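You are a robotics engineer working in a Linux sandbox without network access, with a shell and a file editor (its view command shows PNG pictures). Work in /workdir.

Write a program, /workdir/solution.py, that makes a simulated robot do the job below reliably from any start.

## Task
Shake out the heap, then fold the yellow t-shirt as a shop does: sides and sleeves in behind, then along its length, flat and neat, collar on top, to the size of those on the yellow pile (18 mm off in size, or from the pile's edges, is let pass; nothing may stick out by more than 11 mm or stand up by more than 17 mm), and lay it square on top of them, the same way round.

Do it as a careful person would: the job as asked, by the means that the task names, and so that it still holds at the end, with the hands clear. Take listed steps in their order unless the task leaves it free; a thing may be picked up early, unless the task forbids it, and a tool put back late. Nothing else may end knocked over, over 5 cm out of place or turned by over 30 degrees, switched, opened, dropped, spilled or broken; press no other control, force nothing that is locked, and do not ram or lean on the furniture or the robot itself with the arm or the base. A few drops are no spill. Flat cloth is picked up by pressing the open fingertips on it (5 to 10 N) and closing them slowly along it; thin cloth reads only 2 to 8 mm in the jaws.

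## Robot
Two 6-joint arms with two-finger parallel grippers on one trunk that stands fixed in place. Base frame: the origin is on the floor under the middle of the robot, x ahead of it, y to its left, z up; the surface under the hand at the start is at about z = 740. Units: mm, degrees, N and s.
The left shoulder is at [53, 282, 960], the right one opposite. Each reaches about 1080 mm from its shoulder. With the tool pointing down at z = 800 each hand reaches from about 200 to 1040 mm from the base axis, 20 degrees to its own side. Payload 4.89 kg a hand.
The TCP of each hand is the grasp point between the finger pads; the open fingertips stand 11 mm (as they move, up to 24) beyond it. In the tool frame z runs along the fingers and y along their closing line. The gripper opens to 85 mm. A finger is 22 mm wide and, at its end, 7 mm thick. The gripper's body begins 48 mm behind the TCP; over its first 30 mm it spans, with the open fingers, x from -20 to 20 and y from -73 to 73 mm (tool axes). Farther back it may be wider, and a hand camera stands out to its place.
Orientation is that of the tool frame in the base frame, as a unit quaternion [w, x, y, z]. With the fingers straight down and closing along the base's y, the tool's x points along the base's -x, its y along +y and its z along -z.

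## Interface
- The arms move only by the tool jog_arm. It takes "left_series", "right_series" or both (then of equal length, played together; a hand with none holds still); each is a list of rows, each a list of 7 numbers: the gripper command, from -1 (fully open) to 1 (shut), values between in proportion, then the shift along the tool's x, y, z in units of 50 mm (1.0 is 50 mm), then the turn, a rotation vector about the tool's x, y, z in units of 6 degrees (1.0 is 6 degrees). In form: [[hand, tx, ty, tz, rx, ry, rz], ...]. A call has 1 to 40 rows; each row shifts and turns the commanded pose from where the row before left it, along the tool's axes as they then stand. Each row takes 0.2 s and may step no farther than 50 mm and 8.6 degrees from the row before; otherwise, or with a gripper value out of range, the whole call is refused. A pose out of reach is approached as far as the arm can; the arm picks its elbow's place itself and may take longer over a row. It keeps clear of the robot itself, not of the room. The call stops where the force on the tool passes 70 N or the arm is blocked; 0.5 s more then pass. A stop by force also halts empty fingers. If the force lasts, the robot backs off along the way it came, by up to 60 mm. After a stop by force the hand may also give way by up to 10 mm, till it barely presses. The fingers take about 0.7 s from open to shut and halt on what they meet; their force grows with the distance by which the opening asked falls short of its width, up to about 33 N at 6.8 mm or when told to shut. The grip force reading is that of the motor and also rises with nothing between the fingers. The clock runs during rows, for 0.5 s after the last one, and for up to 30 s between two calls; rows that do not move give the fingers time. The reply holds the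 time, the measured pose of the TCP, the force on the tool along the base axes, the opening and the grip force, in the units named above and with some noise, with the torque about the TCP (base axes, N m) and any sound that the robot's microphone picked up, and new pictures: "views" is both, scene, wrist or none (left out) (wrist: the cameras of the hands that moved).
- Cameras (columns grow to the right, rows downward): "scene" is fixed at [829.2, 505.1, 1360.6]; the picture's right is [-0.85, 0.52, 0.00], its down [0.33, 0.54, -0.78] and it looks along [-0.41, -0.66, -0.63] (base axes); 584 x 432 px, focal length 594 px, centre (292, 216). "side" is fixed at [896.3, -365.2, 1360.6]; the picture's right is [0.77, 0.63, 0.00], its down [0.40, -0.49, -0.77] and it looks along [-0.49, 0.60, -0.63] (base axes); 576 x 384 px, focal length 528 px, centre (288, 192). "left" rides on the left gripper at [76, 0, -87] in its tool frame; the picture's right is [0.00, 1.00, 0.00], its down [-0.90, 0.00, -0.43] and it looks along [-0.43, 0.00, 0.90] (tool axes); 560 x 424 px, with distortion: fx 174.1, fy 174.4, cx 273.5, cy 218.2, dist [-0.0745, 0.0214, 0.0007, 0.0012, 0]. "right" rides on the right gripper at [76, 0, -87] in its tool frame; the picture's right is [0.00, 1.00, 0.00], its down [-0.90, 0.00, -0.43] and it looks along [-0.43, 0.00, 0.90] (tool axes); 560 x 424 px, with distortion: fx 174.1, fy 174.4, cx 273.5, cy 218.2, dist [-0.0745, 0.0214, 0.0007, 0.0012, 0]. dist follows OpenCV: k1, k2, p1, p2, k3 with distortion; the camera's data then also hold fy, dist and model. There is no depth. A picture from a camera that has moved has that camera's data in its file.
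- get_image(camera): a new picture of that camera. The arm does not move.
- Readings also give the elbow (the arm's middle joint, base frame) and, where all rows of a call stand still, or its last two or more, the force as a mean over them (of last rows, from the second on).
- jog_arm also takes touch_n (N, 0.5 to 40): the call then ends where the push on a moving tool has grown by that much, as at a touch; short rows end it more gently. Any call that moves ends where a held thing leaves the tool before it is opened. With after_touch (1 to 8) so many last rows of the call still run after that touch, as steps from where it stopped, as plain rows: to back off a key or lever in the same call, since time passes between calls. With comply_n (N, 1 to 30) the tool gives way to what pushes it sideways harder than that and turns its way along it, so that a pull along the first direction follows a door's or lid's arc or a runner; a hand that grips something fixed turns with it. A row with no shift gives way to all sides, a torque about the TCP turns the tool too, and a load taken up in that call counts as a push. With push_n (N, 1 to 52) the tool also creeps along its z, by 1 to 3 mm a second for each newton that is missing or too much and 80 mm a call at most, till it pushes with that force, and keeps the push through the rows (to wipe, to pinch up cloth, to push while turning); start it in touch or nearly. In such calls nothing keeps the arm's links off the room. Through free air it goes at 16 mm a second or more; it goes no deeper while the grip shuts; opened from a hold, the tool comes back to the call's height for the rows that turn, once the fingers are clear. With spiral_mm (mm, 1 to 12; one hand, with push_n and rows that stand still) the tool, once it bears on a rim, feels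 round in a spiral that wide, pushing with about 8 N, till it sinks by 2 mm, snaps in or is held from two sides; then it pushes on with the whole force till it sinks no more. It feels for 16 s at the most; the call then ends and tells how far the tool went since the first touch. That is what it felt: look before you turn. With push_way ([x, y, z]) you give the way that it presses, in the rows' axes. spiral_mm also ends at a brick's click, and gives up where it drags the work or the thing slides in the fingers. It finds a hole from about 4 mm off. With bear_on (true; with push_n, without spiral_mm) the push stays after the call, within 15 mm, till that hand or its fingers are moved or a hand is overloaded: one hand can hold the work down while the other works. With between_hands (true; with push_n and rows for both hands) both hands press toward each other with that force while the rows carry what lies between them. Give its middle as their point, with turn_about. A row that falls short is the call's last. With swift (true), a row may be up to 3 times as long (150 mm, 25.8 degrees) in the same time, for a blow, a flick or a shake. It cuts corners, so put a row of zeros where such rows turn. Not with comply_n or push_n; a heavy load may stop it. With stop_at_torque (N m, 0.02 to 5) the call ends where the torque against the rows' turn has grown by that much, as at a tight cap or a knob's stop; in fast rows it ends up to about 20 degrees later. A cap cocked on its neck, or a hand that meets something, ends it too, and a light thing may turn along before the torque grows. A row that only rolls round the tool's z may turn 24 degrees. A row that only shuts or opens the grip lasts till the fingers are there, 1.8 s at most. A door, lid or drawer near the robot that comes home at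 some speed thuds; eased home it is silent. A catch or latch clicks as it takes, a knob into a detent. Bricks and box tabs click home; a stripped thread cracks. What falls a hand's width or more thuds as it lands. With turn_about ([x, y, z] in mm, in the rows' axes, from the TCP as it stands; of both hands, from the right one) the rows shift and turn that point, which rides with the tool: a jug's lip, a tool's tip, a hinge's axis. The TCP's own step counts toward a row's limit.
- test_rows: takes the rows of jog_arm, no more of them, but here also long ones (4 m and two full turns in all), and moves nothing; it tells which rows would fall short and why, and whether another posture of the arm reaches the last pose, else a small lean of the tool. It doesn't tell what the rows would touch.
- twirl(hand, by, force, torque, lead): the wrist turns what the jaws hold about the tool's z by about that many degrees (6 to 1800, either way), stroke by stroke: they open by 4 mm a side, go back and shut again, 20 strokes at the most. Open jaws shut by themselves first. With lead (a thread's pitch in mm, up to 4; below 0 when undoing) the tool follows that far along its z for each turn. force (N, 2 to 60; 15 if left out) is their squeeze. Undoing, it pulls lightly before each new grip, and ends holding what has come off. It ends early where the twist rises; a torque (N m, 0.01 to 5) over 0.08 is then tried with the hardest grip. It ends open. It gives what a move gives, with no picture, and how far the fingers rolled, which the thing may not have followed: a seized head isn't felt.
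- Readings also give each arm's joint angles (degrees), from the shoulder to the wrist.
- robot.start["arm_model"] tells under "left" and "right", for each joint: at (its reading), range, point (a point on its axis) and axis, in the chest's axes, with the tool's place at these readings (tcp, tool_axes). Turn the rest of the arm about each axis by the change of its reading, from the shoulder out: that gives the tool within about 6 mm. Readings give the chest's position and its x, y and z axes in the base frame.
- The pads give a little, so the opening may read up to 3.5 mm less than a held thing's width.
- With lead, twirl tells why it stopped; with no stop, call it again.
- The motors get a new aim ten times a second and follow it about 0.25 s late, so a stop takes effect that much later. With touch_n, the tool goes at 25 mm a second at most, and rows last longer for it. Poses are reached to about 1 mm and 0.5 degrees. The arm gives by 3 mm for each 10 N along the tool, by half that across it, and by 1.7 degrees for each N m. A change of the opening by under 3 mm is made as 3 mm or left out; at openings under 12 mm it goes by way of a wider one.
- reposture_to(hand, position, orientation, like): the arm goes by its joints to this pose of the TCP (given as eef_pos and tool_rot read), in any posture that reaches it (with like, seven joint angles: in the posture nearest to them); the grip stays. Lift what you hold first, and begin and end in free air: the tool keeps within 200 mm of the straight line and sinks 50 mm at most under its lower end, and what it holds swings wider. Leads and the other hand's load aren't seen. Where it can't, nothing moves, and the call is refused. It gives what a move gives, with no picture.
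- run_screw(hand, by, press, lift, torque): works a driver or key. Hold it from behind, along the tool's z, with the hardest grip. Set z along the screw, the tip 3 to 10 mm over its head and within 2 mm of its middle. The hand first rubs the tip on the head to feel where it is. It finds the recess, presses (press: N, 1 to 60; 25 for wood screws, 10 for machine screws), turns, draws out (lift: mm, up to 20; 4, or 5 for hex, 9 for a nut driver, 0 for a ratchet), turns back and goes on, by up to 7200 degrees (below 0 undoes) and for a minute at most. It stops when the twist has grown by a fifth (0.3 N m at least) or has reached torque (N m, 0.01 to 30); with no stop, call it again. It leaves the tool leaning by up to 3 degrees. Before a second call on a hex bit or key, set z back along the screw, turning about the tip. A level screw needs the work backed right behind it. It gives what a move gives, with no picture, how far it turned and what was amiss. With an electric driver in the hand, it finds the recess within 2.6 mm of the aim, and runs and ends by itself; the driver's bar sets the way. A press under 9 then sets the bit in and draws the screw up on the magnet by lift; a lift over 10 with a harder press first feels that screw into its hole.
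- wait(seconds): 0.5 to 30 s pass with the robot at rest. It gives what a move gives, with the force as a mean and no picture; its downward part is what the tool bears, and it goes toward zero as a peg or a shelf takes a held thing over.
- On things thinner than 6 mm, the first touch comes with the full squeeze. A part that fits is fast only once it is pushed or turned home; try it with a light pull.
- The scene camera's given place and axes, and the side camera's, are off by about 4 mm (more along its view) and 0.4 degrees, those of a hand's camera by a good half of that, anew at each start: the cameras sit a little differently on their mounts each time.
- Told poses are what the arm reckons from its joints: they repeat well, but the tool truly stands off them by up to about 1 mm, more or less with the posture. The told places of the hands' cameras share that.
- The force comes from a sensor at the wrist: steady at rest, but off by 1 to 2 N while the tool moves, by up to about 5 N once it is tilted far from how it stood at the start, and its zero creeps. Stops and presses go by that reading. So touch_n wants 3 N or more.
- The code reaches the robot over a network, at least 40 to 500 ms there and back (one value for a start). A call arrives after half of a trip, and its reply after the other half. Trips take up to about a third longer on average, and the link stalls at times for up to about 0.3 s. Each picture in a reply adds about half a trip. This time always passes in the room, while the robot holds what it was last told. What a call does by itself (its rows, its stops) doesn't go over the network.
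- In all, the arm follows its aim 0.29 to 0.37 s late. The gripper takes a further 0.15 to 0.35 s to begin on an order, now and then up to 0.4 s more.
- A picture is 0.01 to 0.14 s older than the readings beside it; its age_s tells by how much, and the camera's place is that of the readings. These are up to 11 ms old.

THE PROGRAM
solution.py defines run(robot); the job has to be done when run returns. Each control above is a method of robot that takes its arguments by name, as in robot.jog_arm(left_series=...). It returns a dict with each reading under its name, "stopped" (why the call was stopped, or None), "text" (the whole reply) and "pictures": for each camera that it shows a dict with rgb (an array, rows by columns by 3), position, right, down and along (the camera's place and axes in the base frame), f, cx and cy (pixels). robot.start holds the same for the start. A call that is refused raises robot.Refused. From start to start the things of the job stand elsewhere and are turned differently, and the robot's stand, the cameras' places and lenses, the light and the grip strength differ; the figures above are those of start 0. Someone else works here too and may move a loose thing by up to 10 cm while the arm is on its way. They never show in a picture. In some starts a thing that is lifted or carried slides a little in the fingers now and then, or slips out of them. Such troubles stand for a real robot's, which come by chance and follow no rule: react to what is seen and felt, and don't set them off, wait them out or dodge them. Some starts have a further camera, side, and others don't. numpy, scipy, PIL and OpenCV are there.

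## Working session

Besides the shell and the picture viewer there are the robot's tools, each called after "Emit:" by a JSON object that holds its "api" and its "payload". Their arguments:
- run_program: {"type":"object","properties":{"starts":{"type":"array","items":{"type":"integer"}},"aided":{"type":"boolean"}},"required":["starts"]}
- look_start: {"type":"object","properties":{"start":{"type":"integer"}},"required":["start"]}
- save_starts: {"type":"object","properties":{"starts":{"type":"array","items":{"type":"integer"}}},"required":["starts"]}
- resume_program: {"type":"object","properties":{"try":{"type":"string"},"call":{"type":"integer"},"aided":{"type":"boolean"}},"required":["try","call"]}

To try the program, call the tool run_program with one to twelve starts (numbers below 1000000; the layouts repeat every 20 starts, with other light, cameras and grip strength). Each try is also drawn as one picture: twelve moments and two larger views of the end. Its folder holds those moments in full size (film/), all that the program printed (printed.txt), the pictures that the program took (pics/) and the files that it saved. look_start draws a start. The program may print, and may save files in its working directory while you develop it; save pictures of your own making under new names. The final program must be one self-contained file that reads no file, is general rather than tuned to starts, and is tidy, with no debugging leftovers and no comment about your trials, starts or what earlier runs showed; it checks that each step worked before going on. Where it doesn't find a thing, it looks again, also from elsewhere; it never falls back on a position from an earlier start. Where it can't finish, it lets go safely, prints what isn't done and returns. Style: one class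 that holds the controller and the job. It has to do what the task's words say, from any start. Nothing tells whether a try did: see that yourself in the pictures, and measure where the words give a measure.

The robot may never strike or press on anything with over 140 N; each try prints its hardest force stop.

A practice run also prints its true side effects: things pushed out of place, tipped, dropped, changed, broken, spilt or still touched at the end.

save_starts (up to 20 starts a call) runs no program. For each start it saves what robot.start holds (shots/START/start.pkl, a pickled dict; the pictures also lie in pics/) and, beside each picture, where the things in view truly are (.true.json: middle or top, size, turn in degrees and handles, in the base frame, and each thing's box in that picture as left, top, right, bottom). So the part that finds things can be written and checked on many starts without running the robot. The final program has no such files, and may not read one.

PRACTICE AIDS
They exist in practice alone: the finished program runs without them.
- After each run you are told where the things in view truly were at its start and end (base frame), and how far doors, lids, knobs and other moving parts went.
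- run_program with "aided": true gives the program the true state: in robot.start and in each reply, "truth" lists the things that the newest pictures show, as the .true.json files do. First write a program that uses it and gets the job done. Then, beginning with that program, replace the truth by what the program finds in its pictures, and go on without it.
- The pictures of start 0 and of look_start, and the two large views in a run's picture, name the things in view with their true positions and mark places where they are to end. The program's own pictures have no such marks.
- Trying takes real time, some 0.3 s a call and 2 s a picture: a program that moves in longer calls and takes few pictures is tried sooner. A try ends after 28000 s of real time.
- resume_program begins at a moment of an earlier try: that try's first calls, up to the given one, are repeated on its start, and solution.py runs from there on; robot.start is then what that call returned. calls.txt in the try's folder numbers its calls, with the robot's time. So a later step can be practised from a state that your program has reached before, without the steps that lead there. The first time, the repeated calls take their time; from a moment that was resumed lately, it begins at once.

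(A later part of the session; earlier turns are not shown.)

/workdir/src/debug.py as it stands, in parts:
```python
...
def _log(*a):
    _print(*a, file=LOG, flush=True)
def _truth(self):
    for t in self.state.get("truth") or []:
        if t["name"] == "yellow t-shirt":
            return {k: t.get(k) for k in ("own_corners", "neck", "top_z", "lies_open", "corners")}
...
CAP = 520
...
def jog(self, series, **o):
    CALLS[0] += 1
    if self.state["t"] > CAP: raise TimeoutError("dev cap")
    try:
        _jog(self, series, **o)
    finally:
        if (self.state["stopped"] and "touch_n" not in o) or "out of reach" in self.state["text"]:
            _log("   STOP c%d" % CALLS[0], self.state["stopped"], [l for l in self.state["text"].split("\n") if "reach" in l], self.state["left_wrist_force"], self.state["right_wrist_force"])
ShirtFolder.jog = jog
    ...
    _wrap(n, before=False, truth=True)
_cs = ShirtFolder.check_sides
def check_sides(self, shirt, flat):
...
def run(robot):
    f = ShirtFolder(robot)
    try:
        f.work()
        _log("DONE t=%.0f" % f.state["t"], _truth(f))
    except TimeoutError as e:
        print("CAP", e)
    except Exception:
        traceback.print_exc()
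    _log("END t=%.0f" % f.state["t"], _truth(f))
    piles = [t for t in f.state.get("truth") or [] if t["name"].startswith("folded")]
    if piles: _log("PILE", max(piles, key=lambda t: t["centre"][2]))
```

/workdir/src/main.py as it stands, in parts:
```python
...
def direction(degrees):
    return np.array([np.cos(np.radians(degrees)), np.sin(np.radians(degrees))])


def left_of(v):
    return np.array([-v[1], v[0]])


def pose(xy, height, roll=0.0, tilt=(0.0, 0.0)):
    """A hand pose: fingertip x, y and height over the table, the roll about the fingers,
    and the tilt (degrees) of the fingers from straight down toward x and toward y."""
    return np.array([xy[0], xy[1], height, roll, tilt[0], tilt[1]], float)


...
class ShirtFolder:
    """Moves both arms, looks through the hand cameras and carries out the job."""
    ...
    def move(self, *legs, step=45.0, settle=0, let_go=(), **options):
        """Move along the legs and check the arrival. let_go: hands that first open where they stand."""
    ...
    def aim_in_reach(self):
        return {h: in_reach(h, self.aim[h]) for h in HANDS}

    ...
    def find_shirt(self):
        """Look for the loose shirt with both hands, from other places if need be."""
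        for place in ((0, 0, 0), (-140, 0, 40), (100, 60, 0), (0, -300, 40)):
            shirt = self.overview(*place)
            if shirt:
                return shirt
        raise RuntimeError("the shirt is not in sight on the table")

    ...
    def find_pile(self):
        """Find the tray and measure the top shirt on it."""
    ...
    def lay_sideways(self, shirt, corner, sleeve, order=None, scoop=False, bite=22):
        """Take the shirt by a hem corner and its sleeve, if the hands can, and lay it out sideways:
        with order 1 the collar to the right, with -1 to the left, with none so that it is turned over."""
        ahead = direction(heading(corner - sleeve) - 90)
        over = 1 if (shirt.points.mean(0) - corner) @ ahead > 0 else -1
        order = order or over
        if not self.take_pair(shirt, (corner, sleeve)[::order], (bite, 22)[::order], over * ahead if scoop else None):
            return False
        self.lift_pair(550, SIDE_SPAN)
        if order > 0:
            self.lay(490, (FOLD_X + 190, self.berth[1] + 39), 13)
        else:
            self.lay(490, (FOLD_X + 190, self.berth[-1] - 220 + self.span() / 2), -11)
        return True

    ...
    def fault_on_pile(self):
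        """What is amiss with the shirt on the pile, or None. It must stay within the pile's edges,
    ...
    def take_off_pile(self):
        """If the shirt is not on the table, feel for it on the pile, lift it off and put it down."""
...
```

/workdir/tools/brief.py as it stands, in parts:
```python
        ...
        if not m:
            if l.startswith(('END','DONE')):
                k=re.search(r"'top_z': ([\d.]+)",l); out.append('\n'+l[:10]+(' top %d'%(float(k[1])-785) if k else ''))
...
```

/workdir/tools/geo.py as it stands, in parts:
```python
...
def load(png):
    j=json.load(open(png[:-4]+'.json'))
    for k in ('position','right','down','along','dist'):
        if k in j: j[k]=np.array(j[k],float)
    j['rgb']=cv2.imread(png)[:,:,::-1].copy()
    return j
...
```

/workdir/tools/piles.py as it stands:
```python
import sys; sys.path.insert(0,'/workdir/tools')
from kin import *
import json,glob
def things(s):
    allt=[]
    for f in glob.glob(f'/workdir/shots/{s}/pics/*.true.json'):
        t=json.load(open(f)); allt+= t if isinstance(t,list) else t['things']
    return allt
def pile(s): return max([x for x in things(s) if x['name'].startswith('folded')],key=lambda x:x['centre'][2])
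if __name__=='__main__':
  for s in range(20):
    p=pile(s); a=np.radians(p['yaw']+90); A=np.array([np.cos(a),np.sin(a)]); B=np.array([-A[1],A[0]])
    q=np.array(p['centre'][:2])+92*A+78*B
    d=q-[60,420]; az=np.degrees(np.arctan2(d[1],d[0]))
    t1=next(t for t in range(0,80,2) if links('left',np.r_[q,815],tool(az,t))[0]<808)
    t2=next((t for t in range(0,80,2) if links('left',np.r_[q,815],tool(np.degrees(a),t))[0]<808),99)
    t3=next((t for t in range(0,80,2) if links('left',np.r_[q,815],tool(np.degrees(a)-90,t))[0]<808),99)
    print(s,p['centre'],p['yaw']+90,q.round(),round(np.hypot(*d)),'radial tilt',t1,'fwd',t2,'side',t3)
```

```bash
cd /workdir && sed -i 's/self.berth\[-1\] - 220 + self.span/self.berth[-1] - 210 + self.span/' src/main.py && python - <<'E'
d=open('src/debug.py').read()
d=d.replace('''        _log("DONE t=%.0f" % f.state["t"], _truth(f))
''','''        _log("DONE t=%.0f" % f.state["t"], _truth(f))
        if f.on_pile:
            p = f.pile; way = direction(p.turn); f.opening["right"] = 50
            legs = []
            for a, b in ((-80, 82), (0, 82), (70, 82), (20, 0), (70, -82), (0, -82), (-80, -82), (-80, 0)):
                at = p.middle + a * way + b * left_of(way)
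                legs += [{"right": pose(at, up, p.turn + 90)} for up in (100, 70, 52, 52.5, 100)]
            f.move(*legs)
            _log("PATTED", f.fault_on_pile(), _truth(f))
            _log("PILE", max([t for t in f.state.get("truth") or [] if t["name"].startswith("folded")] or [{"centre": [0, 0, 0]}], key=lambda t: t["centre"][2]))
            if f.state["t"] < CAP - 50:
                f.take_off_pile(); f.find_shirt(); f.find_pile()
''')
d=d.replace('''_log("   STOP c%d"''','''_log("   STOP c%d"''')
d=d.replace('''_cs = ShirtFolder.check_sides''','''_th = ShirtFolder.take_hold
def take_hold(self, hands, sweep=None, least=0.6):
    if least > 2: _log("   HOLD", {h: self.aim_in_reach()[h].round().tolist() for h in hands})
    return _th(self, hands, sweep, least)
ShirtFolder.take_hold = take_hold
_rl = ShirtFolder.release
def release(self, hands, *legs, **k):
    if not self.holding: _log("   EMPTY", self.state["left_width"], self.state["right_width"])
    return _rl(self, hands, *legs, **k)
ShirtFolder.release = release
_cs = ShirtFolder.check_sides''')
open('src/debug.py','w').write(d)
t=open('tools/brief.py').read().replace("l.startswith(('END','DONE'))","l.startswith(('END','DONE','PATTED'))"); open('tools/brief.py','w').write(t)
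E
cat src/main.py src/debug.py > solution.py; cat tools/smoke.py; cat tools/final.py; python tools/smoke.py 025_start71 2>&1 | tail -5; tail -12 tmp/log.txt | cut -c1-200
```

```text
"""Runs solution.py on a kinematic fake that replays the pictures of an earlier run."""
import sys,glob,os,runpy; sys.path.insert(0,'/workdir/tools')
from fake import *
import geo
run=sys.argv[1]; Q={h:[p for p in sorted(glob.glob(f'/workdir/runs/{run}/pics/*_{h}.png')) if not os.path.basename(p).startswith('000')] for h in ('left','right')}
class F(Fake):
    def jog_arm(s,**k):
        r=Fake.jog_arm(s,**k); r['text']=''
        if k.get('views')=='wrist':
            if not all(Q.values()): raise TimeoutError('pics')
            r['pictures']={h:geo.load(Q[h].pop(0)) for h in Q if h+'_series' in k}
        return r
os.chdir('/workdir/tmp'); runpy.run_path('/workdir/solution.py')['run'](F(0))
"""usage: final.py out run... : the end state: stereo top view, height map and two raw views; the true pile's box in white"""
import sys,glob,re,ast,os; sys.path.insert(0,'/workdir/tools')
from height import *
from piles import pile
rows=[]
for r in sys.argv[2:]:
    d='runs/'+r; log=open(d+'/log.txt').read() if os.path.exists(d+'/log.txt') else ''
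    m=re.findall(r"PILE (\{.*\})",log); P=ast.literal_eval(m[0]) if m else pile(int(r.split('start')[1])%20)
    if P['centre'][2]<770: P=pile(int(r.split('start')[1])%20)
    c=np.array(P['centre'][:2]); turn=P['yaw']+90; t=np.radians(turn); a=np.array([np.cos(t),np.sin(t)]); l=np.array([-a[1],a[0]])
    cams=[load(q) for q in sorted(glob.glob(d+'/pics/*_right.png'))[-4:]]
    H,S,im=sweep(cams,c,turn,np.arange(780,840,1.0))
    col=cv2.applyColorMap(np.clip((H-785)*255/45,0,255).astype('u1'),cv2.COLORMAP_TURBO); col[S<0.1]=0
    core=H[35:165,40:160][S[35:165,40:160]>0.1]-785
    s='%s median %.0f p90 %.0f p99 %.0f'%(r,np.median(core),np.percentile(core,90),np.percentile(core,99))
    m=re.findall(r"END t=\d+ (\{.*\})",log)
    if m:
        T=ast.literal_eval(m[0]); K=(np.array(T['corners']+[T['neck']])[:,:2]-c)@np.array([a,l]).T
        s+=' | top %.0f corners %s neck %s'%(T['top_z']-785,K[:4].round().astype(int).tolist(),K[4].round())
    print(s)
    ims=[cv2.resize(x,(300,300),interpolation=cv2.INTER_CUBIC) for x in (im[:,:,::-1].copy(),col)]
    for x in ims: cv2.rectangle(x,(150-107,150-122),(150+107,150+122),(255,255,255),1)
    cv2.putText(ims[0],r,(3,14),0,0.5,(255,255,255),1)
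    for cam in (cams[0],cams[2],cams[3]):
        u,v=project(cam,np.array([[np.r_[c,805]]])); u,v=float(u[0,0]),float(v[0,0]); h=130
        ims.append(cv2.warpAffine(cam['rgb'][:,:,::-1],np.array([[150/h,0,150-u*150/h],[0,150/h,150-v*150/h]]),(300,300),flags=cv2.INTER_CUBIC))
    rows.append(np.hstack(ims))
cv2.imwrite(sys.argv[1],np.vstack(rows))
CAP pics
   HOLD {'left': [668.0, 395.0, 8.0, 3.0, -10.0, -9.0], 'right': [534.0, 395.0, 8.0, 3.0, 15.0, -0.0]}
[t=177 c54] < pinch True w 6 6 aim [669.0, 374.0, 8.0] [535.0, 374.0, 8.0] 
   ARCH tilt 30 lean 10 room 35
[t=196 c61] < measure_pile {'middle': [436.0, -339.0], 'turn': 14.81, 'length': 237.49, 'width': 211.57} 
[t=196 c61] > stack [[620.0, 59.0], [-0.05, 1.0]] 
[t=198 c62] < look_at_folded {} 
   PACKET L 238 W 203 out 3 pile 237 212
[t=198 c62] < measure_packet {'middle': [629.0, 34.0], 'turn': 79.32, 'length': 237.69, 'width': 203.43} 
   HOLD {'left': [574.0, 146.0, 8.0, -11.0, 9.0, -8.0], 'right': [719.0, 121.0, 8.0, 169.0, -11.0, -4.0]}
[t=208 c64] < pinch True w 6 6 aim [571.0, 128.0, 8.0] [716.0, 102.0, 8.0] 
PRINT CAP pics
END t=227 None
```

```bash
cd /workdir && cp src/main.py dev/main_v7.py
```

```text
(no output)
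```

Emit:
{"api": "run_program", "payload": {"starts": [82,93,94,98,96,99,83,84,88,89,90,95], "aided": true}}

```text
start 82: the program ran to its end; ended at 315 s after 97 calls; force stops 0; side effects: none; picture: runs/026_start82/film.png
truly, at the start (base frame, mm): yellow t-shirt middle [609.0, 140.0, 775.0], its own corners (two of the hem, then the upper outer ends) [[690.0, 135.0, 742.0], [614.0, 117.0, 741.0], [592.0, 238.0, 741.0], [670.0, 67.0, 744.0]], the middle of its top edge [518.0, 193.0, 741.0], 17% lying open; folded yellow t-shirt middle [607.0, -213.0, 775.0], turned -110.0 degrees; folded yellow t-shirt middle [617.0, -211.0, 754.0], turned -112.0 degrees; t-shirt tray middle [613.0, -212.0, 746.0], turned -111.0 degrees
truly, at the end (base frame, mm): yellow t-shirt middle [727.0, 136.0, 755.0], its own corners (two of the hem, then the upper outer ends) [[495.0, 175.0, 742.0], [535.0, 55.0, 742.0], [865.0, 172.0, 763.0], [816.0, 105.0, 752.0]], the middle of its top edge [849.0, 106.0, 742.0], 35% lying open; folded yellow t-shirt middle [604.0, -212.0, 775.0], turned -110.0 degrees; folded yellow t-shirt middle [614.0, -210.0, 754.0], turned -112.0 degrees; t-shirt tray middle [613.0, -212.0, 746.0], turned -111.0 degrees
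The shirt lies folded on the pile.

start 93: the program ran to its end; ended at 326 s after 96 calls; force stops 0; side effects: none; picture: runs/026_start93/film.png
truly, at the start (base frame, mm): yellow t-shirt middle [559.0, 140.0, 775.0], its own corners (two of the hem, then the upper outer ends) [[640.0, 135.0, 742.0], [564.0, 117.0, 741.0], [542.0, 238.0, 741.0], [620.0, 67.0, 744.0]], the middle of its top edge [468.0, 193.0, 741.0], 17% lying open; folded yellow t-shirt middle [562.0, -200.0, 775.0], turned -98.0 degrees; folded yellow t-shirt middle [571.0, -204.0, 754.0], turned -101.0 degrees; t-shirt tray middle [567.0, -198.0, 746.0], turned -99.0 degrees
truly, at the end (base frame, mm): yellow t-shirt middle [729.0, 137.0, 755.0], its own corners (two of the hem, then the upper outer ends) [[499.0, 177.0, 742.0], [526.0, 68.0, 742.0], [863.0, 166.0, 762.0], [828.0, 94.0, 766.0]], the middle of its top edge [830.0, 114.0, 747.0], 37% lying open; folded yellow t-shirt middle [561.0, -200.0, 775.0], turned -98.0 degrees; folded yellow t-shirt middle [571.0, -204.0, 754.0], turned -100.0 degrees; t-shirt tray middle [568.0, -198.0, 746.0], turned -99.0 degrees
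The shirt lies folded on the pile.

start 94: the program ran to its end; ended at 523 s after 141 calls; force stops 0; side effects: none; picture: runs/026_start94/film.png
truly, at the start (base frame, mm): yellow t-shirt middle [559.0, 140.0, 775.0], its own corners (two of the hem, then the upper outer ends) [[640.0, 135.0, 742.0], [564.0, 117.0, 741.0], [542.0, 238.0, 741.0], [620.0, 67.0, 744.0]], the middle of its top edge [468.0, 193.0, 741.0], 17% lying open; folded yellow t-shirt middle [555.0, -209.0, 775.0], turned -113.0 degrees; folded yellow t-shirt middle [565.0, -206.0, 754.0], turned -115.0 degrees; t-shirt tray middle [561.0, -209.0, 746.0], turned -114.0 degrees
truly, at the end (base frame, mm): yellow t-shirt middle [627.0, 194.0, 743.0], its own corners (two of the hem, then the upper outer ends) [[470.0, 455.0, 742.0], [783.0, 432.0, 757.0], [871.0, 67.0, 760.0], [362.0, 93.0, 747.0]], the middle of its top edge [618.0, -24.0, 742.0], 98% lying open
CAP dev cap

start 98: the program ran to its end; ended at 494 s after 135 calls; force stops 0; side effects: none; picture: runs/026_start98/film.png
truly, at the start (base frame, mm): yellow t-shirt middle [527.0, 160.0, 775.0], its own corners (two of the hem, then the upper outer ends) [[446.0, 165.0, 742.0], [522.0, 183.0, 741.0], [544.0, 62.0, 741.0], [466.0, 233.0, 744.0]], the middle of its top edge [618.0, 107.0, 741.0], 17% lying open; folded yellow t-shirt middle [517.0, -237.0, 775.0], turned -80.0 degrees; folded yellow t-shirt middle [528.0, -224.0, 754.0], turned -82.0 degrees; t-shirt tray middle [522.0, -233.0, 746.0], turned -81.0 degrees
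truly, at the end (base frame, mm): yellow t-shirt middle [716.0, 133.0, 757.0], its own corners (two of the hem, then the upper outer ends) [[537.0, 185.0, 741.0], [472.0, 57.0, 749.0], [729.0, 84.0, 741.0], [856.0, 98.0, 772.0]], the middle of its top edge [822.0, 139.0, 743.0], 33% lying open; folded yellow t-shirt middle [515.0, -237.0, 775.0], turned -80.0 degrees; folded yellow t-shirt middle [526.0, -224.0, 754.0], turned -82.0 degrees; t-shirt tray middle [521.0, -233.0, 746.0], turned -81.0 degrees
The shirt lies folded on the pile.

start 96: the program ran to its end; ended at 480 s after 128 calls; force stops 0; side effects: none; picture: runs/026_start96/film.png
truly, at the start (base frame, mm): yellow t-shirt middle [627.0, 60.0, 775.0], its own corners (two of the hem, then the upper outer ends) [[546.0, 65.0, 742.0], [622.0, 83.0, 741.0], [644.0, -38.0, 741.0], [566.0, 133.0, 744.0]], the middle of its top edge [718.0, 7.0, 741.0], 17% lying open; folded yellow t-shirt middle [599.0, -388.0, 775.0], turned -102.0 degrees; folded yellow t-shirt middle [608.0, -391.0, 754.0], turned -104.0 degrees; t-shirt tray middle [605.0, -387.0, 746.0], turned -103.0 degrees
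truly, at the end (base frame, mm): yellow t-shirt middle [584.0, -387.0, 798.0], its own corners (two of the hem, then the upper outer ends) [[699.0, -365.0, 789.0], [646.0, -439.0, 796.0], [633.0, -353.0, 802.0], [603.0, -435.0, 814.0]], the middle of its top edge [710.0, -422.0, 787.0], 28% lying open; folded yellow t-shirt middle [596.0, -387.0, 775.0], turned -102.0 degrees; folded yellow t-shirt middle [605.0, -390.0, 754.0], turned -104.0 degrees; t-shirt tray middle [604.0, -387.0, 746.0], turned -103.0 degrees
The shirt lies folded on the pile.

start 99: the program ran to its end; ended at 491 s after 144 calls; force stops 0; side effects: none; picture: runs/026_start99/film.png
truly, at the start (base frame, mm): yellow t-shirt middle [609.0, 40.0, 775.0], its own corners (two of the hem, then the upper outer ends) [[690.0, 35.0, 742.0], [614.0, 17.0, 741.0], [592.0, 138.0, 741.0], [670.0, -33.0, 744.0]], the middle of its top edge [518.0, 93.0, 741.0], 17% lying open; folded yellow t-shirt middle [618.0, -325.0, 775.0], turned -102.0 degrees; folded yellow t-shirt middle [628.0, -328.0, 754.0], turned -104.0 degrees; t-shirt tray middle [624.0, -323.0, 746.0], turned -103.0 degrees
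truly, at the end (base frame, mm): yellow t-shirt middle [806.0, 137.0, 762.0], its own corners (two of the hem, then the upper outer ends) [[868.0, 129.0, 742.0], [832.0, 157.0, 749.0], [857.0, 169.0, 776.0], [821.0, 88.0, 768.0]], the middle of its top edge [866.0, 125.0, 744.0], 21% lying open; folded yellow t-shirt middle [619.0, -324.0, 775.0], turned -101.0 degrees; folded yellow t-shirt middle [629.0, -327.0, 754.0], turned -104.0 degrees; t-shirt tray middle [627.0, -323.0, 746.0], turned -103.0 degrees
The shirt lies folded on the pile.

start 83: the program ran to its end; ended at 347 s after 97 calls; force stops 0; side effects: none; picture: runs/026_start83/film.png
truly, at the start (base frame, mm): yellow t-shirt middle [609.0, 40.0, 775.0], its own corners (two of the hem, then the upper outer ends) [[690.0, 36.0, 742.0], [614.0, 17.0, 741.0], [592.0, 138.0, 741.0], [670.0, -33.0, 744.0]], the middle of its top edge [518.0, 93.0, 741.0], 17% lying open; folded yellow t-shirt middle [592.0, -295.0, 775.0], turned -111.0 degrees; folded yellow t-shirt middle [602.0, -292.0, 754.0], turned -113.0 degrees; t-shirt tray middle [598.0, -294.0, 746.0], turned -112.0 degrees
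truly, at the end (base frame, mm): yellow t-shirt middle [710.0, 130.0, 756.0], its own corners (two of the hem, then the upper outer ends) [[519.0, 169.0, 742.0], [470.0, 112.0, 742.0], [628.0, 32.0, 741.0], [826.0, 88.0, 749.0]], the middle of its top edge [815.0, 100.0, 743.0], 40% lying open; folded yellow t-shirt middle [590.0, -294.0, 775.0], turned -111.0 degrees; folded yellow t-shirt middle [600.0, -292.0, 754.0], turned -113.0 degrees; t-shirt tray middle [598.0, -294.0, 746.0], turned -112.0 degrees
The shirt lies folded on the pile.

start 84: the program ran to its end; ended at 462 s after 129 calls; force stops 0; side effects: none; picture: runs/026_start84/film.png
truly, at the start (base frame, mm): yellow t-shirt middle [577.0, 60.0, 775.0], its own corners (two of the hem, then the upper outer ends) [[496.0, 65.0, 742.0], [572.0, 83.0, 741.0], [594.0, -38.0, 741.0], [516.0, 133.0, 744.0]], the middle of its top edge [668.0, 7.0, 741.0], 17% lying open; folded yellow t-shirt middle [564.0, -412.0, 775.0], turned -83.0 degrees; folded yellow t-shirt middle [576.0, -403.0, 754.0], turned -86.0 degrees; t-shirt tray middle [569.0, -409.0, 746.0], turned -85.0 degrees
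truly, at the end (base frame, mm): yellow t-shirt middle [713.0, 127.0, 756.0], its own corners (two of the hem, then the upper outer ends) [[515.0, 192.0, 743.0], [507.0, 87.0, 742.0], [734.0, 98.0, 741.0], [834.0, 101.0, 763.0]], the middle of its top edge [836.0, 137.0, 742.0], 38% lying open; folded yellow t-shirt middle [560.0, -413.0, 775.0], turned -83.0 degrees; folded yellow t-shirt middle [572.0, -403.0, 754.0], turned -86.0 degrees; t-shirt tray middle [569.0, -409.0, 746.0], turned -85.0 degrees
The shirt lies folded on the pile.

start 88: the program ran to its end; ended at 523 s after 151 calls; force stops 0; side effects: none; picture: runs/026_start88/film.png
truly, at the start (base frame, mm): yellow t-shirt middle [559.0, 40.0, 775.0], its own corners (two of the hem, then the upper outer ends) [[640.0, 35.0, 742.0], [564.0, 17.0, 741.0], [542.0, 138.0, 741.0], [620.0, -33.0, 744.0]], the middle of its top edge [468.0, 93.0, 741.0], 17% lying open; folded yellow t-shirt middle [561.0, -363.0, 775.0], turned -65.0 degrees; folded yellow t-shirt middle [568.0, -355.0, 754.0], turned -68.0 degrees; t-shirt tray middle [565.0, -358.0, 746.0], turned -66.0 degrees
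truly, at the end (base frame, mm): yellow t-shirt middle [543.0, -367.0, 798.0], its own corners (two of the hem, then the upper outer ends) [[593.0, -272.0, 787.0], [653.0, -395.0, 787.0], [583.0, -316.0, 802.0], [582.0, -387.0, 803.0]], the middle of its top edge [666.0, -309.0, 785.0], 30% lying open
The shirt lies folded on the pile.
CAP dev cap

start 89: the program ran to its end; ended at 478 s after 127 calls; force stops 0; side effects: none; picture: runs/026_start89/film.png
truly, at the start (base frame, mm): yellow t-shirt middle [527.0, 60.0, 775.0], its own corners (two of the hem, then the upper outer ends) [[446.0, 65.0, 742.0], [522.0, 83.0, 741.0], [544.0, -38.0, 741.0], [466.0, 133.0, 744.0]], the middle of its top edge [618.0, 7.0, 741.0], 17% lying open; folded yellow t-shirt middle [512.0, -320.0, 775.0], turned -102.0 degrees; folded yellow t-shirt middle [522.0, -323.0, 754.0], turned -104.0 degrees; t-shirt tray middle [518.0, -319.0, 746.0], turned -103.0 degrees
truly, at the end (base frame, mm): yellow t-shirt middle [788.0, 128.0, 760.0], its own corners (two of the hem, then the upper outer ends) [[826.0, 120.0, 742.0], [740.0, 69.0, 742.0], [868.0, 156.0, 773.0], [815.0, 85.0, 755.0]], the middle of its top edge [860.0, 105.0, 742.0], 25% lying open; folded yellow t-shirt middle [510.0, -320.0, 775.0], turned -102.0 degrees; folded yellow t-shirt middle [519.0, -323.0, 754.0], turned -104.0 degrees; t-shirt tray middle [518.0, -319.0, 746.0], turned -103.0 degrees
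The shirt lies folded on the pile.

start 90: the program ran to its end; ended at 367 s after 105 calls; force stops 0; side effects: none; picture: runs/026_start90/film.png
truly, at the start (base frame, mm): yellow t-shirt middle [609.0, 40.0, 775.0], its own corners (two of the hem, then the upper outer ends) [[690.0, 36.0, 742.0], [614.0, 17.0, 741.0], [592.0, 138.0, 741.0], [670.0, -33.0, 744.0]], the middle of its top edge [518.0, 93.0, 741.0], 17% lying open; folded yellow t-shirt middle [588.0, -332.0, 775.0], turned -70.0 degrees; folded yellow t-shirt middle [597.0, -320.0, 754.0], turned -72.0 degrees; t-shirt tray middle [592.0, -328.0, 746.0], turned -71.0 degrees
truly, at the end (base frame, mm): yellow t-shirt middle [709.0, 134.0, 757.0], its own corners (two of the hem, then the upper outer ends) [[482.0, 168.0, 742.0], [503.0, 83.0, 742.0], [818.0, 161.0, 754.0], [676.0, 162.0, 744.0]], the middle of its top edge [836.0, 129.0, 741.0], 33% lying open; folded yellow t-shirt middle [585.0, -333.0, 775.0], turned -69.0 degrees; folded yellow t-shirt middle [593.0, -322.0, 754.0], turned -72.0 degrees; t-shirt tray middle [592.0, -328.0, 746.0], turned -71.0 degrees
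The shirt lies folded on the pile.

start 95: the program ran to its end; ended at 504 s after 133 calls; force stops 0; side effects: none; picture: runs/026_start95/film.png
truly, at the start (base frame, mm): yellow t-shirt middle [459.0, 90.0, 775.0], its own corners (two of the hem, then the upper outer ends) [[540.0, 85.0, 742.0], [464.0, 67.0, 741.0], [442.0, 188.0, 741.0], [520.0, 17.0, 744.0]], the middle of its top edge [368.0, 143.0, 741.0], 17% lying open; folded yellow t-shirt middle [457.0, -290.0, 775.0], turned -88.0 degrees; folded yellow t-shirt middle [466.0, -285.0, 754.0], turned -91.0 degrees; t-shirt tray middle [462.0, -287.0, 746.0], turned -90.0 degrees
truly, at the end (base frame, mm): yellow t-shirt middle [433.0, -295.0, 798.0], its own corners (two of the hem, then the upper outer ends) [[520.0, -210.0, 791.0], [528.0, -346.0, 789.0], [463.0, -270.0, 793.0], [454.0, -326.0, 804.0]], the middle of its top edge [561.0, -289.0, 788.0], 28% lying open; folded yellow t-shirt middle [453.0, -290.0, 775.0], turned -88.0 degrees; folded yellow t-shirt middle [462.0, -285.0, 754.0], turned -91.0 degrees; t-shirt tray middle [462.0, -287.0, 746.0], turned -90.0 degrees
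The shirt lies folded on the pile.
```

```bash
cd /workdir && python tools/brief.py $(ls runs | grep ^026_) 2>&1 | grep -v "ARCH tilt 50 lean 0\|^$" | sed 's/PRINT The shirt lies folded on the pile.//' | cut -c1-170
```

```text
## 026_start82
  12 c6   o0.17 fit0.26 dn -141 FAR p6.5/85.3
  34 c13  o0.31 p85.3/4.7 p4.0/4.0
  84 c27  o0.64 fit0.69 dn   18 TRAIL t p4.0/3.2
 114 c34  o0.94 fit0.98 UP  -87 L471/477/471 W344/337 sl1 slv7.3/3.9 [cs cs] t p3.2/4.0
 140 c42  o0.98 fit0.98 dn  -90 L481/473/479 W348/340 sl-1 slv8.0/7.3 [cs cs] READY fold_side
 142 c43  o0.98 p2.5/2.9
 159 c48  o0.75 p4.3/2.9
 176 c53  folded top 31
  SIDES width-pile -12 [[-1.0, -1.0, 2.0, 0.0, -4.0], [2.0, -0.0, -2.0, -1.0, 1.0]] slack 1.2
  HOLD {'left': [693.0, 425.0, 8.0, -0.0, -10.0, -8.0], 'right': [549.0, 439.0, 8.0, 46.0, 25.0, 8.0]} p6.8/4.7
  ARCH tilt 0 lean 15 room 20 stack
 204 c63  folded top 46
  PACKET L 236 W 203 out 2 pile 238 209
  HOLD {'left': [552.0, 188.0, 8.0, 1.0, 10.0, -6.0], 'right': [700.0, 185.0, 8.0, 181.0, -6.0, -2.0]} p8.3/7.6
  
DONE t=245 top 40
PATTED Non top 32 take_off_pile
 304 c92  o0.35
END t=315  top 6
## 026_start83
  13 c6   o0.17 fit0.26 dn -144 FAR p6.8/85.1
  38 c13  o0.32 p85.1/5.9 p4.0/5.3
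 100 c27  o0.65 fit0.66 dn   15 TRAIL t p6.8/3.5
 135 c34  o0.92 fit0.96 UP  -87 L460/478/462 W336/336 sl0 slv7.1/3.9 [cs cs] t p3.3/3.5
 162 c42  o0.98 fit0.97 dn  -93 L480/476/476 W340/335 sl1 slv7.6/7.4 [cs cs] READY fold_side
 164 c43  o0.98 p3.3/3.5
 183 c48  o0.75 p4.8/2.4
 201 c53  folded top 31
  SIDES width-pile -12 [[-5.0, -0.0, 5.0, 8.0, 2.0], [2.0, -1.0, -1.0, -5.0, -12.0]] slack 1.3
  HOLD {'left': [700.0, 356.0, 8.0, -1.0, -10.0, -8.0], 'right': [566.0, 366.0, 8.0, -1.0, 14.0, -3.0]} p5.9/4.4
  ARCH tilt 30 lean 10 room 33 stack
 231 c63  folded top 42
  PACKET L 237 W 205 out 4 pile 240 210
  HOLD {'left': [543.0, 127.0, 8.0, -1.0, 10.0, -7.0], 'right': [693.0, 118.0, 8.0, 179.0, -10.0, -5.0]} p7.7/7.7
  
DONE t=272 top 33
PATTED Non top 28 take_off_pile
 336 c92  o0.4
END t=347  top 5
## 026_start84
  13 c6   o0.17 fit0.23 dn   36 FAR p8.0/85.2
  36 c13  o0.25 p85.2/4.8 p4.0/3.6
  89 c28  o0.32 fit0.41 dn   39 TRAIL t p6.0/6.0
 126 c37  o0.92 fit0.98 dn -168 L486/479/478 W342/338 sl-0 slv6.0/0.5 [cs c-] t t T FAR p2.8/85.2
 159 c44  o0.43 p85.2/5.6 p3.2/5.6
 216 c58  o0.55 fit0.57 UP  -54 TRAIL t p2.8/3.2
 251 c66  o0.85 fit0.89 dn  -87 L428/458/440 W326/329 sl1 slv6.4/4.2 [-s cs] t p3.6/4.0
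 281 c74  o0.95 fit0.95 dn  -90 L458/466/471 W333/336 sl2 slv7.0/7.9 [cs cs] READY fold_side
 283 c75  o0.95 p5.2/3.2
 300 c80  o0.72 p3.6/2.8
 318 c85  folded top 38
  SIDES width-pile -18 [[-3.0, 0.0, 3.0, 2.0, -5.0], [2.0, 1.0, -4.0, -1.0, -7.0]] slack 2.1
  HOLD {'left': [706.0, 356.0, 8.0, -3.0, -15.0, -10.0], 'right': [583.0, 344.0, 8.0, -3.0, 16.0, -6.0]} p6.8/6.8
  ARCH tilt 30 lean 10 room 30 stack
 348 c95  folded top 51
  PACKET L 236 W 196 out 1 pile 238 210
  HOLD {'left': [562.0, 118.0, 8.0, -4.0, 10.0, -7.0], 'right': [704.0, 109.0, 8.0, 176.0, -10.0, -5.0]} p9.2/7.6
  
DONE t=389 top 42
PATTED Non top 34 take_off_pile
 451 c124 o0.38
END t=462  top 7
## 026_start88
  13 c6   o0.17 fit0.26 dn -150 FAR p6.5/85.3
  36 c13  o0.31 p85.3/5.1 p4.1/5.1
  87 c27  o0.63 fit0.72 dn   18 [-- cs] t t p4.1/4.1
 119 c35  o0.93 fit0.95 UP -111 L444/478/458 W333/343 sl4 slv6.9/6.8 [cs cs] t p4.3/2.4
 144 c42  o0.94 fit0.95 UP  -93 L452/478/463 W332/332 sl4 slv6.8/7.5 [cs cs] t p3.2/3.2
 171 c50  o0.96 fit0.94 dn  -93 L472/477/477 W333/326 sl2 slv6.7/7.6 [cs cs] t p4.1/4.1
 198 c58  o0.96 fit0.94 dn  -96 L473/474/479 W334/326 sl1 slv7.1/7.9 [cs -s] t p2.7/3.5
 225 c66  o0.93 fit0.90 UP  -90 L456/476/459 W322/320 sl1 slv6.8/7.6 [cs cs] t p3.5/3.2
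 252 c74  o0.89 fit0.87 dn  -90 L431/468/455 W313/330 sl9 slv5.4/7.0 [cs cs] T p3.5/4.3
 287 c83  o0.72 fit0.88 dn    0 L344/348/341 W346/340 sl-1 slv3.5/4.0 [cs cs] t p6.5/5.9
 316 c91  o0.92 fit0.98 dn  -90 L469/460/465 W342/344 sl-0 slv7.8/3.1 [cs cs] t p3.2/3.5
 342 c99  o0.94 fit0.95 UP  -87 L451/477/466 W328/343 sl4 slv6.7/6.9 [cs cs] t p3.5/5.7
 372 c107 o0.95 fit0.97 UP  -87 L454/480/470 W333/346 sl5 slv6.6/7.6 [cs cs] t p3.5/4.1
 399 c115 o0.95 fit0.95 dn  -90 L469/474/473 W332/342 sl4 slv6.8/7.1 [cs cs] READY fold_side
 401 c116 o0.95 p2.7/3.2
 418 c121 o0.76 p5.1/2.7
 435 c126 folded top 35
  SIDES width-pile -3 [[-2.0, 0.0, 2.0, -1.0, -5.0], [-0.0, 1.0, -1.0, 3.0, -3.0]] slack 2.9
  HOLD {'left': [718.0, 363.0, 8.0, -3.0, -10.0, -9.0], 'right': [576.0, 370.0, 8.0, -3.0, 15.0, -1.0]} p5.9/5.9
  ARCH tilt 30 lean 10 room 38 stack
 463 c136 folded top 47
  PACKET L 235 W 212 out 1 pile 238 212
  HOLD {'left': [558.0, 130.0, 8.0, -4.0, 10.0, -6.0], 'right': [715.0, 124.0, 8.0, 176.0, -10.0, -6.0]} p9.2/6.8
  
DONE t=503 top 38
  PRINT CAP dev cap
END t=523  top 34
## 026_start89
  14 c6   o0.17 fit0.24 dn   33 FAR p2.3/85.2
  46 c13  o0.32 p85.2/5.6 p4.4/5.2
 100 c28  o0.55 fit0.52 dn  -90 TRAIL t p2.9/6.0
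 136 c37  o0.68 fit0.68 UP   12 L437/434/475 W277/304 sl-4 slv0.0/0.0 [-- --] T FAR p4.8/84.8
 163 c44  o0.41 p85.2/3.6 p3.6/3.6
 222 c58  o0.65 fit0.64 dn  -66 TRAIL t p3.6/3.2
 253 c65  o0.92 fit0.98 UP  -87 L464/467/462 W346/340 sl0 slv7.5/3.4 [cs cs] t p3.2/4.8
 281 c72  o0.97 fit0.99 dn  -90 L477/471/471 W348/344 sl-0 slv8.4/7.5 [cs cs] READY fold_side
 283 c73  o0.97 p2.3/2.0
 302 c78  o0.75 p4.8/2.3
 321 c83  folded top 24
  SIDES width-pile -11 [[-4.0, 1.0, 3.0, 1.0, -7.0], [-0.0, -1.0, 1.0, -3.0, -5.0]] slack 2.1
  HOLD {'left': [677.0, 356.0, 8.0, 0.0, -15.0, -9.0], 'right': [549.0, 360.0, 8.0, 0.0, 17.0, -7.0]} p4.8/6.8
  ARCH tilt 30 lean 10 room 39 stack
 354 c93  folded top 41
  PACKET L 237 W 200 out 2 pile 237 211
  HOLD {'left': [540.0, 120.0, 8.0, -1.0, 10.0, -6.0], 'right': [686.0, 124.0, 8.0, 179.0, -10.0, -6.0]} p8.1/7.5
  
DONE t=399 top 34
PATTED Non top 37 take_off_pile
 466 c122 o0.25
END t=478  top 11
## 026_start90
  13 c6   o0.17 fit0.27 dn -144 FAR p6.7/85.1
  37 c13  o0.31 p85.1/5.6 p3.9/5.3
  90 c27  o0.66 fit0.73 dn   18 [-- cs] t t p3.1/6.7
 128 c35  o0.96 fit0.97 UP -108 L452/480/463 W340/342 sl5 slv6.8/8.2 [cs cs] t p4.5/3.6
 155 c42  o0.96 fit0.96 UP  -90 L457/474/464 W345/336 sl1 slv7.6/8.1 [cs cs] t p2.0/4.5
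 183 c50  o0.97 fit0.95 dn  -90 L473/475/477 W332/335 sl2 slv7.4/7.5 [cs cs] READY fold_side
 184 c51  o0.97 p2.5/3.6
 203 c56  o0.77 p3.1/2.8
 220 c61  folded top 35
  SIDES width-pile -6 [[-3.0, 0.0, 3.0, 2.0, 3.0], [0.0, 1.0, -1.0, -0.0, -3.0]] slack 1.5
  HOLD {'left': [703.0, 351.0, 8.0, -1.0, -10.0, -9.0], 'right': [555.0, 354.0, 8.0, -1.0, 12.0, -5.0]} p6.7/5.9
  ARCH tilt 30 lean 10 room 39 stack
 249 c71  folded top 44
  PACKET L 238 W 212 out 1 pile 241 213
  HOLD {'left': [544.0, 118.0, 8.0, -2.0, 10.0, -6.0], 'right': [704.0, 116.0, 8.0, 178.0, -10.0, -6.0]} p8.4/8.1
  
DONE t=290 top 35
PATTED Non top 30 take_off_pile
 355 c100 o0.33
END t=367  top 5
## 026_start93
  12 c6   o0.17 fit0.26 dn -147 FAR p8.0/85.1
  35 c13  o0.26 p85.1/5.7 p4.9/3.4
  90 c27  o0.6 fit0.59 dn  -57 TRAIL t p4.6/7.6
 124 c34  o0.94 fit0.97 UP  -93 L467/469/469 W348/333 sl2 slv7.3/5.6 [cs cs] t p3.0/3.4
 150 c41  o0.99 fit0.99 dn  -96 L480/478/478 W350/346 sl0 slv7.8/7.5 [cs cs] READY fold_side
 152 c42  o0.99 p3.0/3.4
 169 c47  o0.76 p3.4/4.9
 187 c52  folded top 34
  SIDES width-pile -10 [[-2.0, 0.0, 1.0, -2.0, -8.0], [-1.0, -0.0, 1.0, 0.0, -1.0]] slack 1.2
  HOLD {'left': [696.0, 420.0, 8.0, -4.0, -11.0, -8.0], 'right': [550.0, 441.0, 8.0, 43.0, 25.0, 8.0]} p6.8/3.4
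  ARCH tilt 30 lean 10 room 21 stack
 215 c62  folded top 43
  PACKET L 241 W 205 out 4 pile 237 209
  HOLD {'left': [537.0, 196.0, 8.0, -2.0, 10.0, -7.0], 'right': [690.0, 186.0, 8.0, 178.0, -8.0, -3.0]} p7.6/8.0
  
DONE t=255 top 36
PATTED Non top 32 take_off_pile
 315 c91  o0.37
END t=326  top 9
## 026_start94
  12 c6   o0.17 fit0.26 dn -147 FAR p6.4/85.2
  36 c13  o0.32 p85.2/3.6 p6.4/3.6
  89 c28  o0.62 fit0.78 dn   -6 [c- cs] t t T FAR p6.0/85.2
 116 c35  o0.27 p85.2/5.6 p6.8/5.6
 167 c50  o0.23 fit0.36 dn   -3 TRAIL t p7.2/3.2
 201 c59  o0.49 fit0.62 dn    9 [c- c-] T FAR p3.6/85.2
 230 c66  o0.38 p85.2/3.6 p2.9/3.6
 285 c80  o0.67 fit0.62 dn  -69 TRAIL t p6.4/3.2
 319 c87  o0.88 fit0.89 dn  -84 L412/468/438 W340/329 sl-1 slv7.3/4.5 [-s cs] t p4.8/4.8
 348 c94  o0.93 fit0.94 dn  -87 L448/470/458 W343/337 sl-2 slv7.8/7.0 [-s cs] t p5.2/2.3
 377 c102 o0.92 fit0.88 dn  -90 L416/472/469 W345/318 sl2 slv7.6/7.0 [-s cs] T p3.2/3.2
 409 c111 o0.75 fit0.89 dn    3 L349/351/356 W349/348 sl-2 slv4.1/4.0 [cs cs] t p6.0/5.6
 440 c119 o0.9 fit0.97 dn  -90 L464/449/460 W344/342 sl-2 slv7.2/3.8 [cs cs] t p3.2/4.8
 466 c126 o0.96 fit0.97 UP  -93 L467/475/471 W344/338 sl1 slv7.3/6.7 [-s cs] t p5.2/5.6
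 496 c134 o0.97 fit0.97 UP  -93 L477/475/476 W344/336 sl2 slv7.9/7.0 [cs cs] t p3.2/3.2
 523 c141 o0.98 fit0.98 dn  -93 L473/477/475 W346/342 sl2 slv7.0/7.5 [cs cs] READY fold_side
  PRINT CAP dev cap
END t=523  top -25
## 026_start95
  15 c6   o0.17 fit0.27 dn -144 FAR p7.0/85.0
  41 c13  o0.27 p85.0/6.6 p4.3/6.6
  98 c28  o0.7 fit0.89 UP    0 L347/354/352 W342/340 sl1 slv1.8/2.6 [cs cs] t t p4.3/6.2
 134 c36  o0.86 fit0.97 dn  -87 L454/425/442 W344/346 sl-6 slv7.4/1.5 [cs cs] t p2.3/4.3
 163 c44  o0.92 fit0.94 UP  -84 L446/479/469 W330/340 sl4 slv5.8/5.9 [cs cs] t p4.3/3.9
 192 c51  o0.93 fit0.94 UP  -87 L453/479/473 W328/338 sl4 slv6.1/6.2 [cs cs] t p3.5/3.5
 222 c59  o0.95 fit0.97 dn  -93 L476/476/480 W341/333 sl0 slv6.5/5.7 [cs cs] t p2.3/3.1
 254 c67  o0.9 fit0.88 UP  -84 L447/479/470 W331/320 sl0 slv6.1/5.3 [-s cs] T p3.5/3.5
 288 c76  o0.73 fit0.88 dn   -3 L352/396/457 W346/342 sl41 slv1.2/10.5 [cs cs] t p3.5/5.1
 322 c84  o0.9 fit0.97 UP  -93 L457/457/460 W344/345 sl-1 slv6.4/3.1 [cs cs] t p3.1/3.9
 351 c92  o0.96 fit0.98 dn  -90 L461/477/475 W344/345 sl-0 slv7.0/6.2 [cs cs] READY fold_side
 354 c93  o0.96 p2.3/2.7
 376 c98  o0.75 p4.7/3.1
 394 c103 folded top 35
  SIDES width-pile -15 [[-4.0, 1.0, 4.0, 0.0, -3.0], [-1.0, 2.0, -1.0, 0.0, -0.0]] slack 2.6
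  HOLD {'left': [689.0, 358.0, 8.0, -1.0, -10.0, -9.0], 'right': [553.0, 356.0, 8.0, -1.0, 12.0, -5.0]} p5.9/5.1
  ARCH tilt 30 lean 10 room 30 stack
 426 c113 folded top 41
  PACKET L 232 W 200 out 5 pile 236 208
  HOLD {'left': [544.0, 118.0, 8.0, -1.0, 10.0, -6.0], 'right': [695.0, 118.0, 8.0, 179.0, -10.0, -6.0]} p8.2/6.6
  
DONE t=471 top 40
PATTED Non top 32
END t=504  top 32
## 026_start96
  14 c6   o0.17 fit0.24 dn   33 FAR p5.6/85.2
  41 c13  o0.32 p85.2/4.0 p6.0/4.0
  92 c27  o0.58 fit0.61 dn   63 TRAIL t p4.0/3.6
 128 c35  o0.79 fit0.72 UP  162 L366/490/388 W388/365 sl18 slv0.2/7.1 [c- --] T FAR p4.0/85.2
 155 c42  o0.4 p85.2/6.0 p2.4/6.0
 212 c56  o0.54 fit0.58 UP  -54 TRAIL t p7.2/4.0
 249 c64  o0.87 fit0.88 dn  -84 L389/460/439 W347/337 sl0 slv7.5/4.3 [-s cs] t p5.6/4.0
 278 c72  o0.97 fit0.96 dn  -87 L452/480/467 W343/336 sl2 slv7.5/8.3 [cs cs] t p3.2/3.6
 306 c80  o0.99 fit0.99 UP  -93 L479/475/477 W350/343 sl-2 slv8.3/7.8 [cs cs] t p3.6/3.6
 334 c87  o0.99 fit0.99 dn  -93 L476/481/477 W354/348 sl1 slv7.8/7.7 [cs cs] READY fold_side
 336 c88  o0.99 p3.6/3.2
 354 c93  o0.75 p4.0/3.2
 373 c98  folded top 31
  SIDES width-pile -12 [[-3.0, 0.0, 2.0, 1.0, -1.0], [2.0, -0.0, -2.0, -3.0, -5.0]] slack 2.5
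  HOLD {'left': [702.0, 360.0, 8.0, -2.0, -10.0, -9.0], 'right': [570.0, 362.0, 8.0, -2.0, 14.0, -3.0]} p4.0/5.2
  ARCH tilt 30 lean 10 room 27 stack
 405 c108 folded top 47
  PACKET L 236 W 198 out 2 pile 237 209
  HOLD {'left': [555.0, 120.0, 8.0, -4.0, 10.0, -6.0], 'right': [697.0, 117.0, 8.0, 176.0, -10.0, -6.0]} p8.0/7.2
  
DONE t=449 top 39
PATTED Non top 36
END t=480  top 36
## 026_start98
  12 c6   o0.17 fit0.25 dn   33 FAR p6.7/85.1
  37 c13  o0.25 p85.1/3.5 p3.5/3.5
  89 c27  o0.33 fit0.35 dn   48 TRAIL t p5.1/6.7
 130 c36  o0.86 fit0.88 dn -165 L476/436/464 W329/300 sl-2 slv6.8/2.2 [cs cs] t t t t T FAR p4.0/85.1
 160 c43  o0.44 p85.1/4.0 p3.5/3.5
 212 c57  o0.66 fit0.66 dn   72 TRAIL t p1.9/3.2
 254 c65  o0.84 fit0.85 UP   93 L449/449/445 W321/303 sl3 slv2.1/7.0 [cs cs] t t t p3.2/5.1
 283 c73  o0.92 fit0.95 UP   93 L470/475/463 W339/331 sl0 slv3.5/7.1 [cs cs] t t t p3.5/3.2
 311 c80  o0.97 fit0.98 dn   93 L463/469/464 W343/338 sl2 slv6.7/8.2 [cs cs] READY fold_side
 313 c81  o0.97 p3.2/2.9
 331 c86  o0.76 p2.9/3.2
 349 c91  folded top 29
  SIDES width-pile -19 [[2.0, 2.0, -4.0, 2.0, -1.0], [-2.0, 0.0, 2.0, -1.0, -7.0]] slack 2.3
  HOLD {'left': [702.0, -34.0, 8.0, 1.0, -15.0, 8.0], 'right': [581.0, -42.0, 8.0, 1.0, 15.0, 10.0]} p5.1/3.2
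  ARCH tilt 18 lean 0 room 22 stack
 380 c101 folded top 43
  PACKET L 231 W 195 out 5 pile 234 205
  HOLD {'left': [711.0, 200.0, 8.0, -177.0, -10.0, 6.0], 'right': [565.0, 196.0, 8.0, 3.0, 10.0, 6.0]} p7.2/8.0
  
DONE t=420 top 35
PATTED Non top 29 take_off_pile
 483 c130 o0.33
END t=494  top 11
## 026_start99
  12 c6   o0.17 fit0.27 dn   21 FAR p6.8/85.2
  35 c13  o0.27 p85.2/4.8 p4.8/4.8
  87 c27  o0.66 fit0.73 dn   84 L412/300/397 W341/296 sl1 slv0.4/0.0 [c- --] T FAR p4.4/85.2
 114 c34  o0.34 p85.2/4.8 p3.6/4.4
 166 c48  o0.61 fit0.68 dn  -60 TRAIL t p4.1/3.6
 199 c57  o0.97 fit0.99 dn -165 L487/482/481 W341/340 sl0 slv6.9/5.9 [cs cs] t t t t T p3.6/4.1
 229 c66  o0.73 fit0.88 dn    0 L390/350/442 W352/346 sl-41 slv12.4/1.3 [cs cs] t p4.1/4.4
 260 c74  o0.93 fit0.98 dn  -90 L474/457/465 W352/344 sl-1 slv8.2/3.2 [cs -s] t p3.6/3.6
 286 c81  o0.97 fit0.98 UP  -93 L470/481/476 W349/340 sl1 slv7.7/7.4 [cs cs] t p6.5/3.2
 313 c89  o0.98 fit0.99 dn  -96 L487/481/484 W350/345 sl1 slv7.7/7.0 [cs cs] READY fold_side
 314 c90  o0.98 p2.7/2.4
 332 c95  o0.77 p5.3/2.4
 349 c100 folded top 26
  SIDES width-pile -4 [[-1.0, 1.0, 1.0, -0.0, -2.0], [-1.0, 1.0, 0.0, 1.0, -0.0]] slack 2.3
  HOLD {'left': [713.0, 370.0, 8.0, -5.0, -11.0, -8.0], 'right': [559.0, 392.0, 8.0, 43.0, 20.0, -1.0]} p6.0/4.8
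  ARCH tilt 30 lean 10 room 20 stack
 378 c110 folded top 47
  PACKET L 238 W 212 out 4 pile 237 209
  HOLD {'left': [535.0, 140.0, 8.0, -2.0, 10.0, -7.0], 'right': [696.0, 128.0, 8.0, 178.0, -10.0, -5.0]} p8.8/6.8
  
DONE t=418 top 37
PATTED Non top 33 take_off_pile
 480 c139 o0.21
END t=491  top 13
```

```bash
cd /workdir && python - <<'E'
t=open('tools/final.py').read()
t=t.replace("cams=[load(q) for q in sorted(glob.glob(d+'/pics/*_right.png'))[-4:]]",
"solo=[q for q in sorted(glob.glob(d+'/pics/*_right.png')) if not os.path.exists(q.replace('_right','_left'))]; G=int(os.environ.get('G',-1)); cams=[load(q) for q in (solo[-4:] if G<0 else solo[4*G:4*G+4])]")
t=t.replace('''m=re.findall(r"END t=\\d+ (\\{.*\\})",log)''','''m=re.findall(r"PATTED .*? (\\{.*\\})",log) if G==3 else re.findall(r"DONE t=\\d+ (\\{.*\\})",log)''')
open('tools/final.py','w').write(t)
E
G=3 python tools/final.py tmp/f.png 026_start{82,83,84,89,90}; G=3 python tools/final.py tmp/f2.png 026_start{93,95,96,98,99}; echo; G=2 python tools/final.py tmp/f3.png 026_start{82,83,84,88,89,90,93,95,96,98,99}
```

```text
026_start82 median 24 p90 31 p99 48 | top 32 corners [[-107, -108], [114, -100], [102, 95], [-119, 93]] neck [119.   4.]
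026_start83 median 25 p90 30 p99 43 | top 28 corners [[-118, -104], [106, -120], [106, 93], [-114, 89]] neck [123. -19.]
026_start84 median 27 p90 34 p99 54 | top 34 corners [[-110, 92], [-119, -94], [98, -107], [116, 81]] neck [125. -19.]
026_start89 median 23 p90 30 p99 53 | top 37 corners [[-127, -100], [112, -109], [102, 88], [-112, 97]] neck [118.  -5.]
026_start90 median 27 p90 33 p99 48 | top 30 corners [[-124, 96], [-125, -108], [108, -106], [104, 107]] neck [120.  -2.]
026_start93 median 24 p90 31 p99 51 | top 32 corners [[-115, -105], [116, -103], [99, 100], [-126, 91]] neck [121.  -9.]
026_start95 median 23 p90 30 p99 54 | top 32 corners [[-120, 98], [-128, -101], [100, -102], [104, 88]] neck [108.  -3.]
026_start96 median 24 p90 31 p99 50 | top 36 corners [[-123, -92], [103, -112], [116, 91], [-109, 100]] neck [119. -11.]
026_start98 median 19 p90 25 p99 53 | top 29 corners [[-126, 92], [-116, -93], [116, -95], [101, 108]] neck [122.  -3.]
026_start99 median 23 p90 30 p99 54 | top 33 corners [[-120, -105], [109, -102], [91, 101], [-127, 98]] neck [108.  10.]

026_start82 median 29 p90 37 p99 50 | top 40 corners [[-104, -107], [110, -100], [109, 84], [-114, 91]] neck [118.   0.]
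026_start83 median 28 p90 36 p99 54 | top 33 corners [[-116, -105], [106, -119], [107, 92], [-112, 87]] neck [123. -18.]
026_start84 median 32 p90 41 p99 54 | top 42 corners [[-103, 93], [-115, -93], [96, -102], [113, 80]] neck [121. -17.]
026_start88 median 28 p90 39 p99 54 | top 38 corners [[-121, 97], [-118, -103], [108, -101], [102, 103]] neck [118.   1.]
026_start89 median 27 p90 34 p99 54 | top 34 corners [[-127, -99], [111, -108], [102, 89], [-109, 95]] neck [117.  -4.]
026_start90 median 31 p90 39 p99 49 | top 35 corners [[-121, 95], [-123, -107], [107, -105], [103, 105]] neck [120.  -2.]
026_start93 median 26 p90 35 p99 50 | top 36 corners [[-114, -103], [115, -102], [100, 99], [-125, 91]] neck [121.  -8.]
026_start95 median 28 p90 37 p99 52 | top 40 corners [[-114, 97], [-124, -100], [98, -101], [101, 89]] neck [104.  -2.]
026_start96 median 27 p90 36 p99 47 | top 39 corners [[-121, -91], [105, -103], [117, 90], [-106, 100]] neck [117. -11.]
026_start98 median 22 p90 29 p99 54 | top 35 corners [[-122, 92], [-112, -93], [123, -87], [99, 108]] neck [122.  -2.]
026_start99 median 28 p90 35 p99 54 | top 37 corners [[-119, -105], [107, -99], [89, 101], [-124, 96]] neck [106.  10.]
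```

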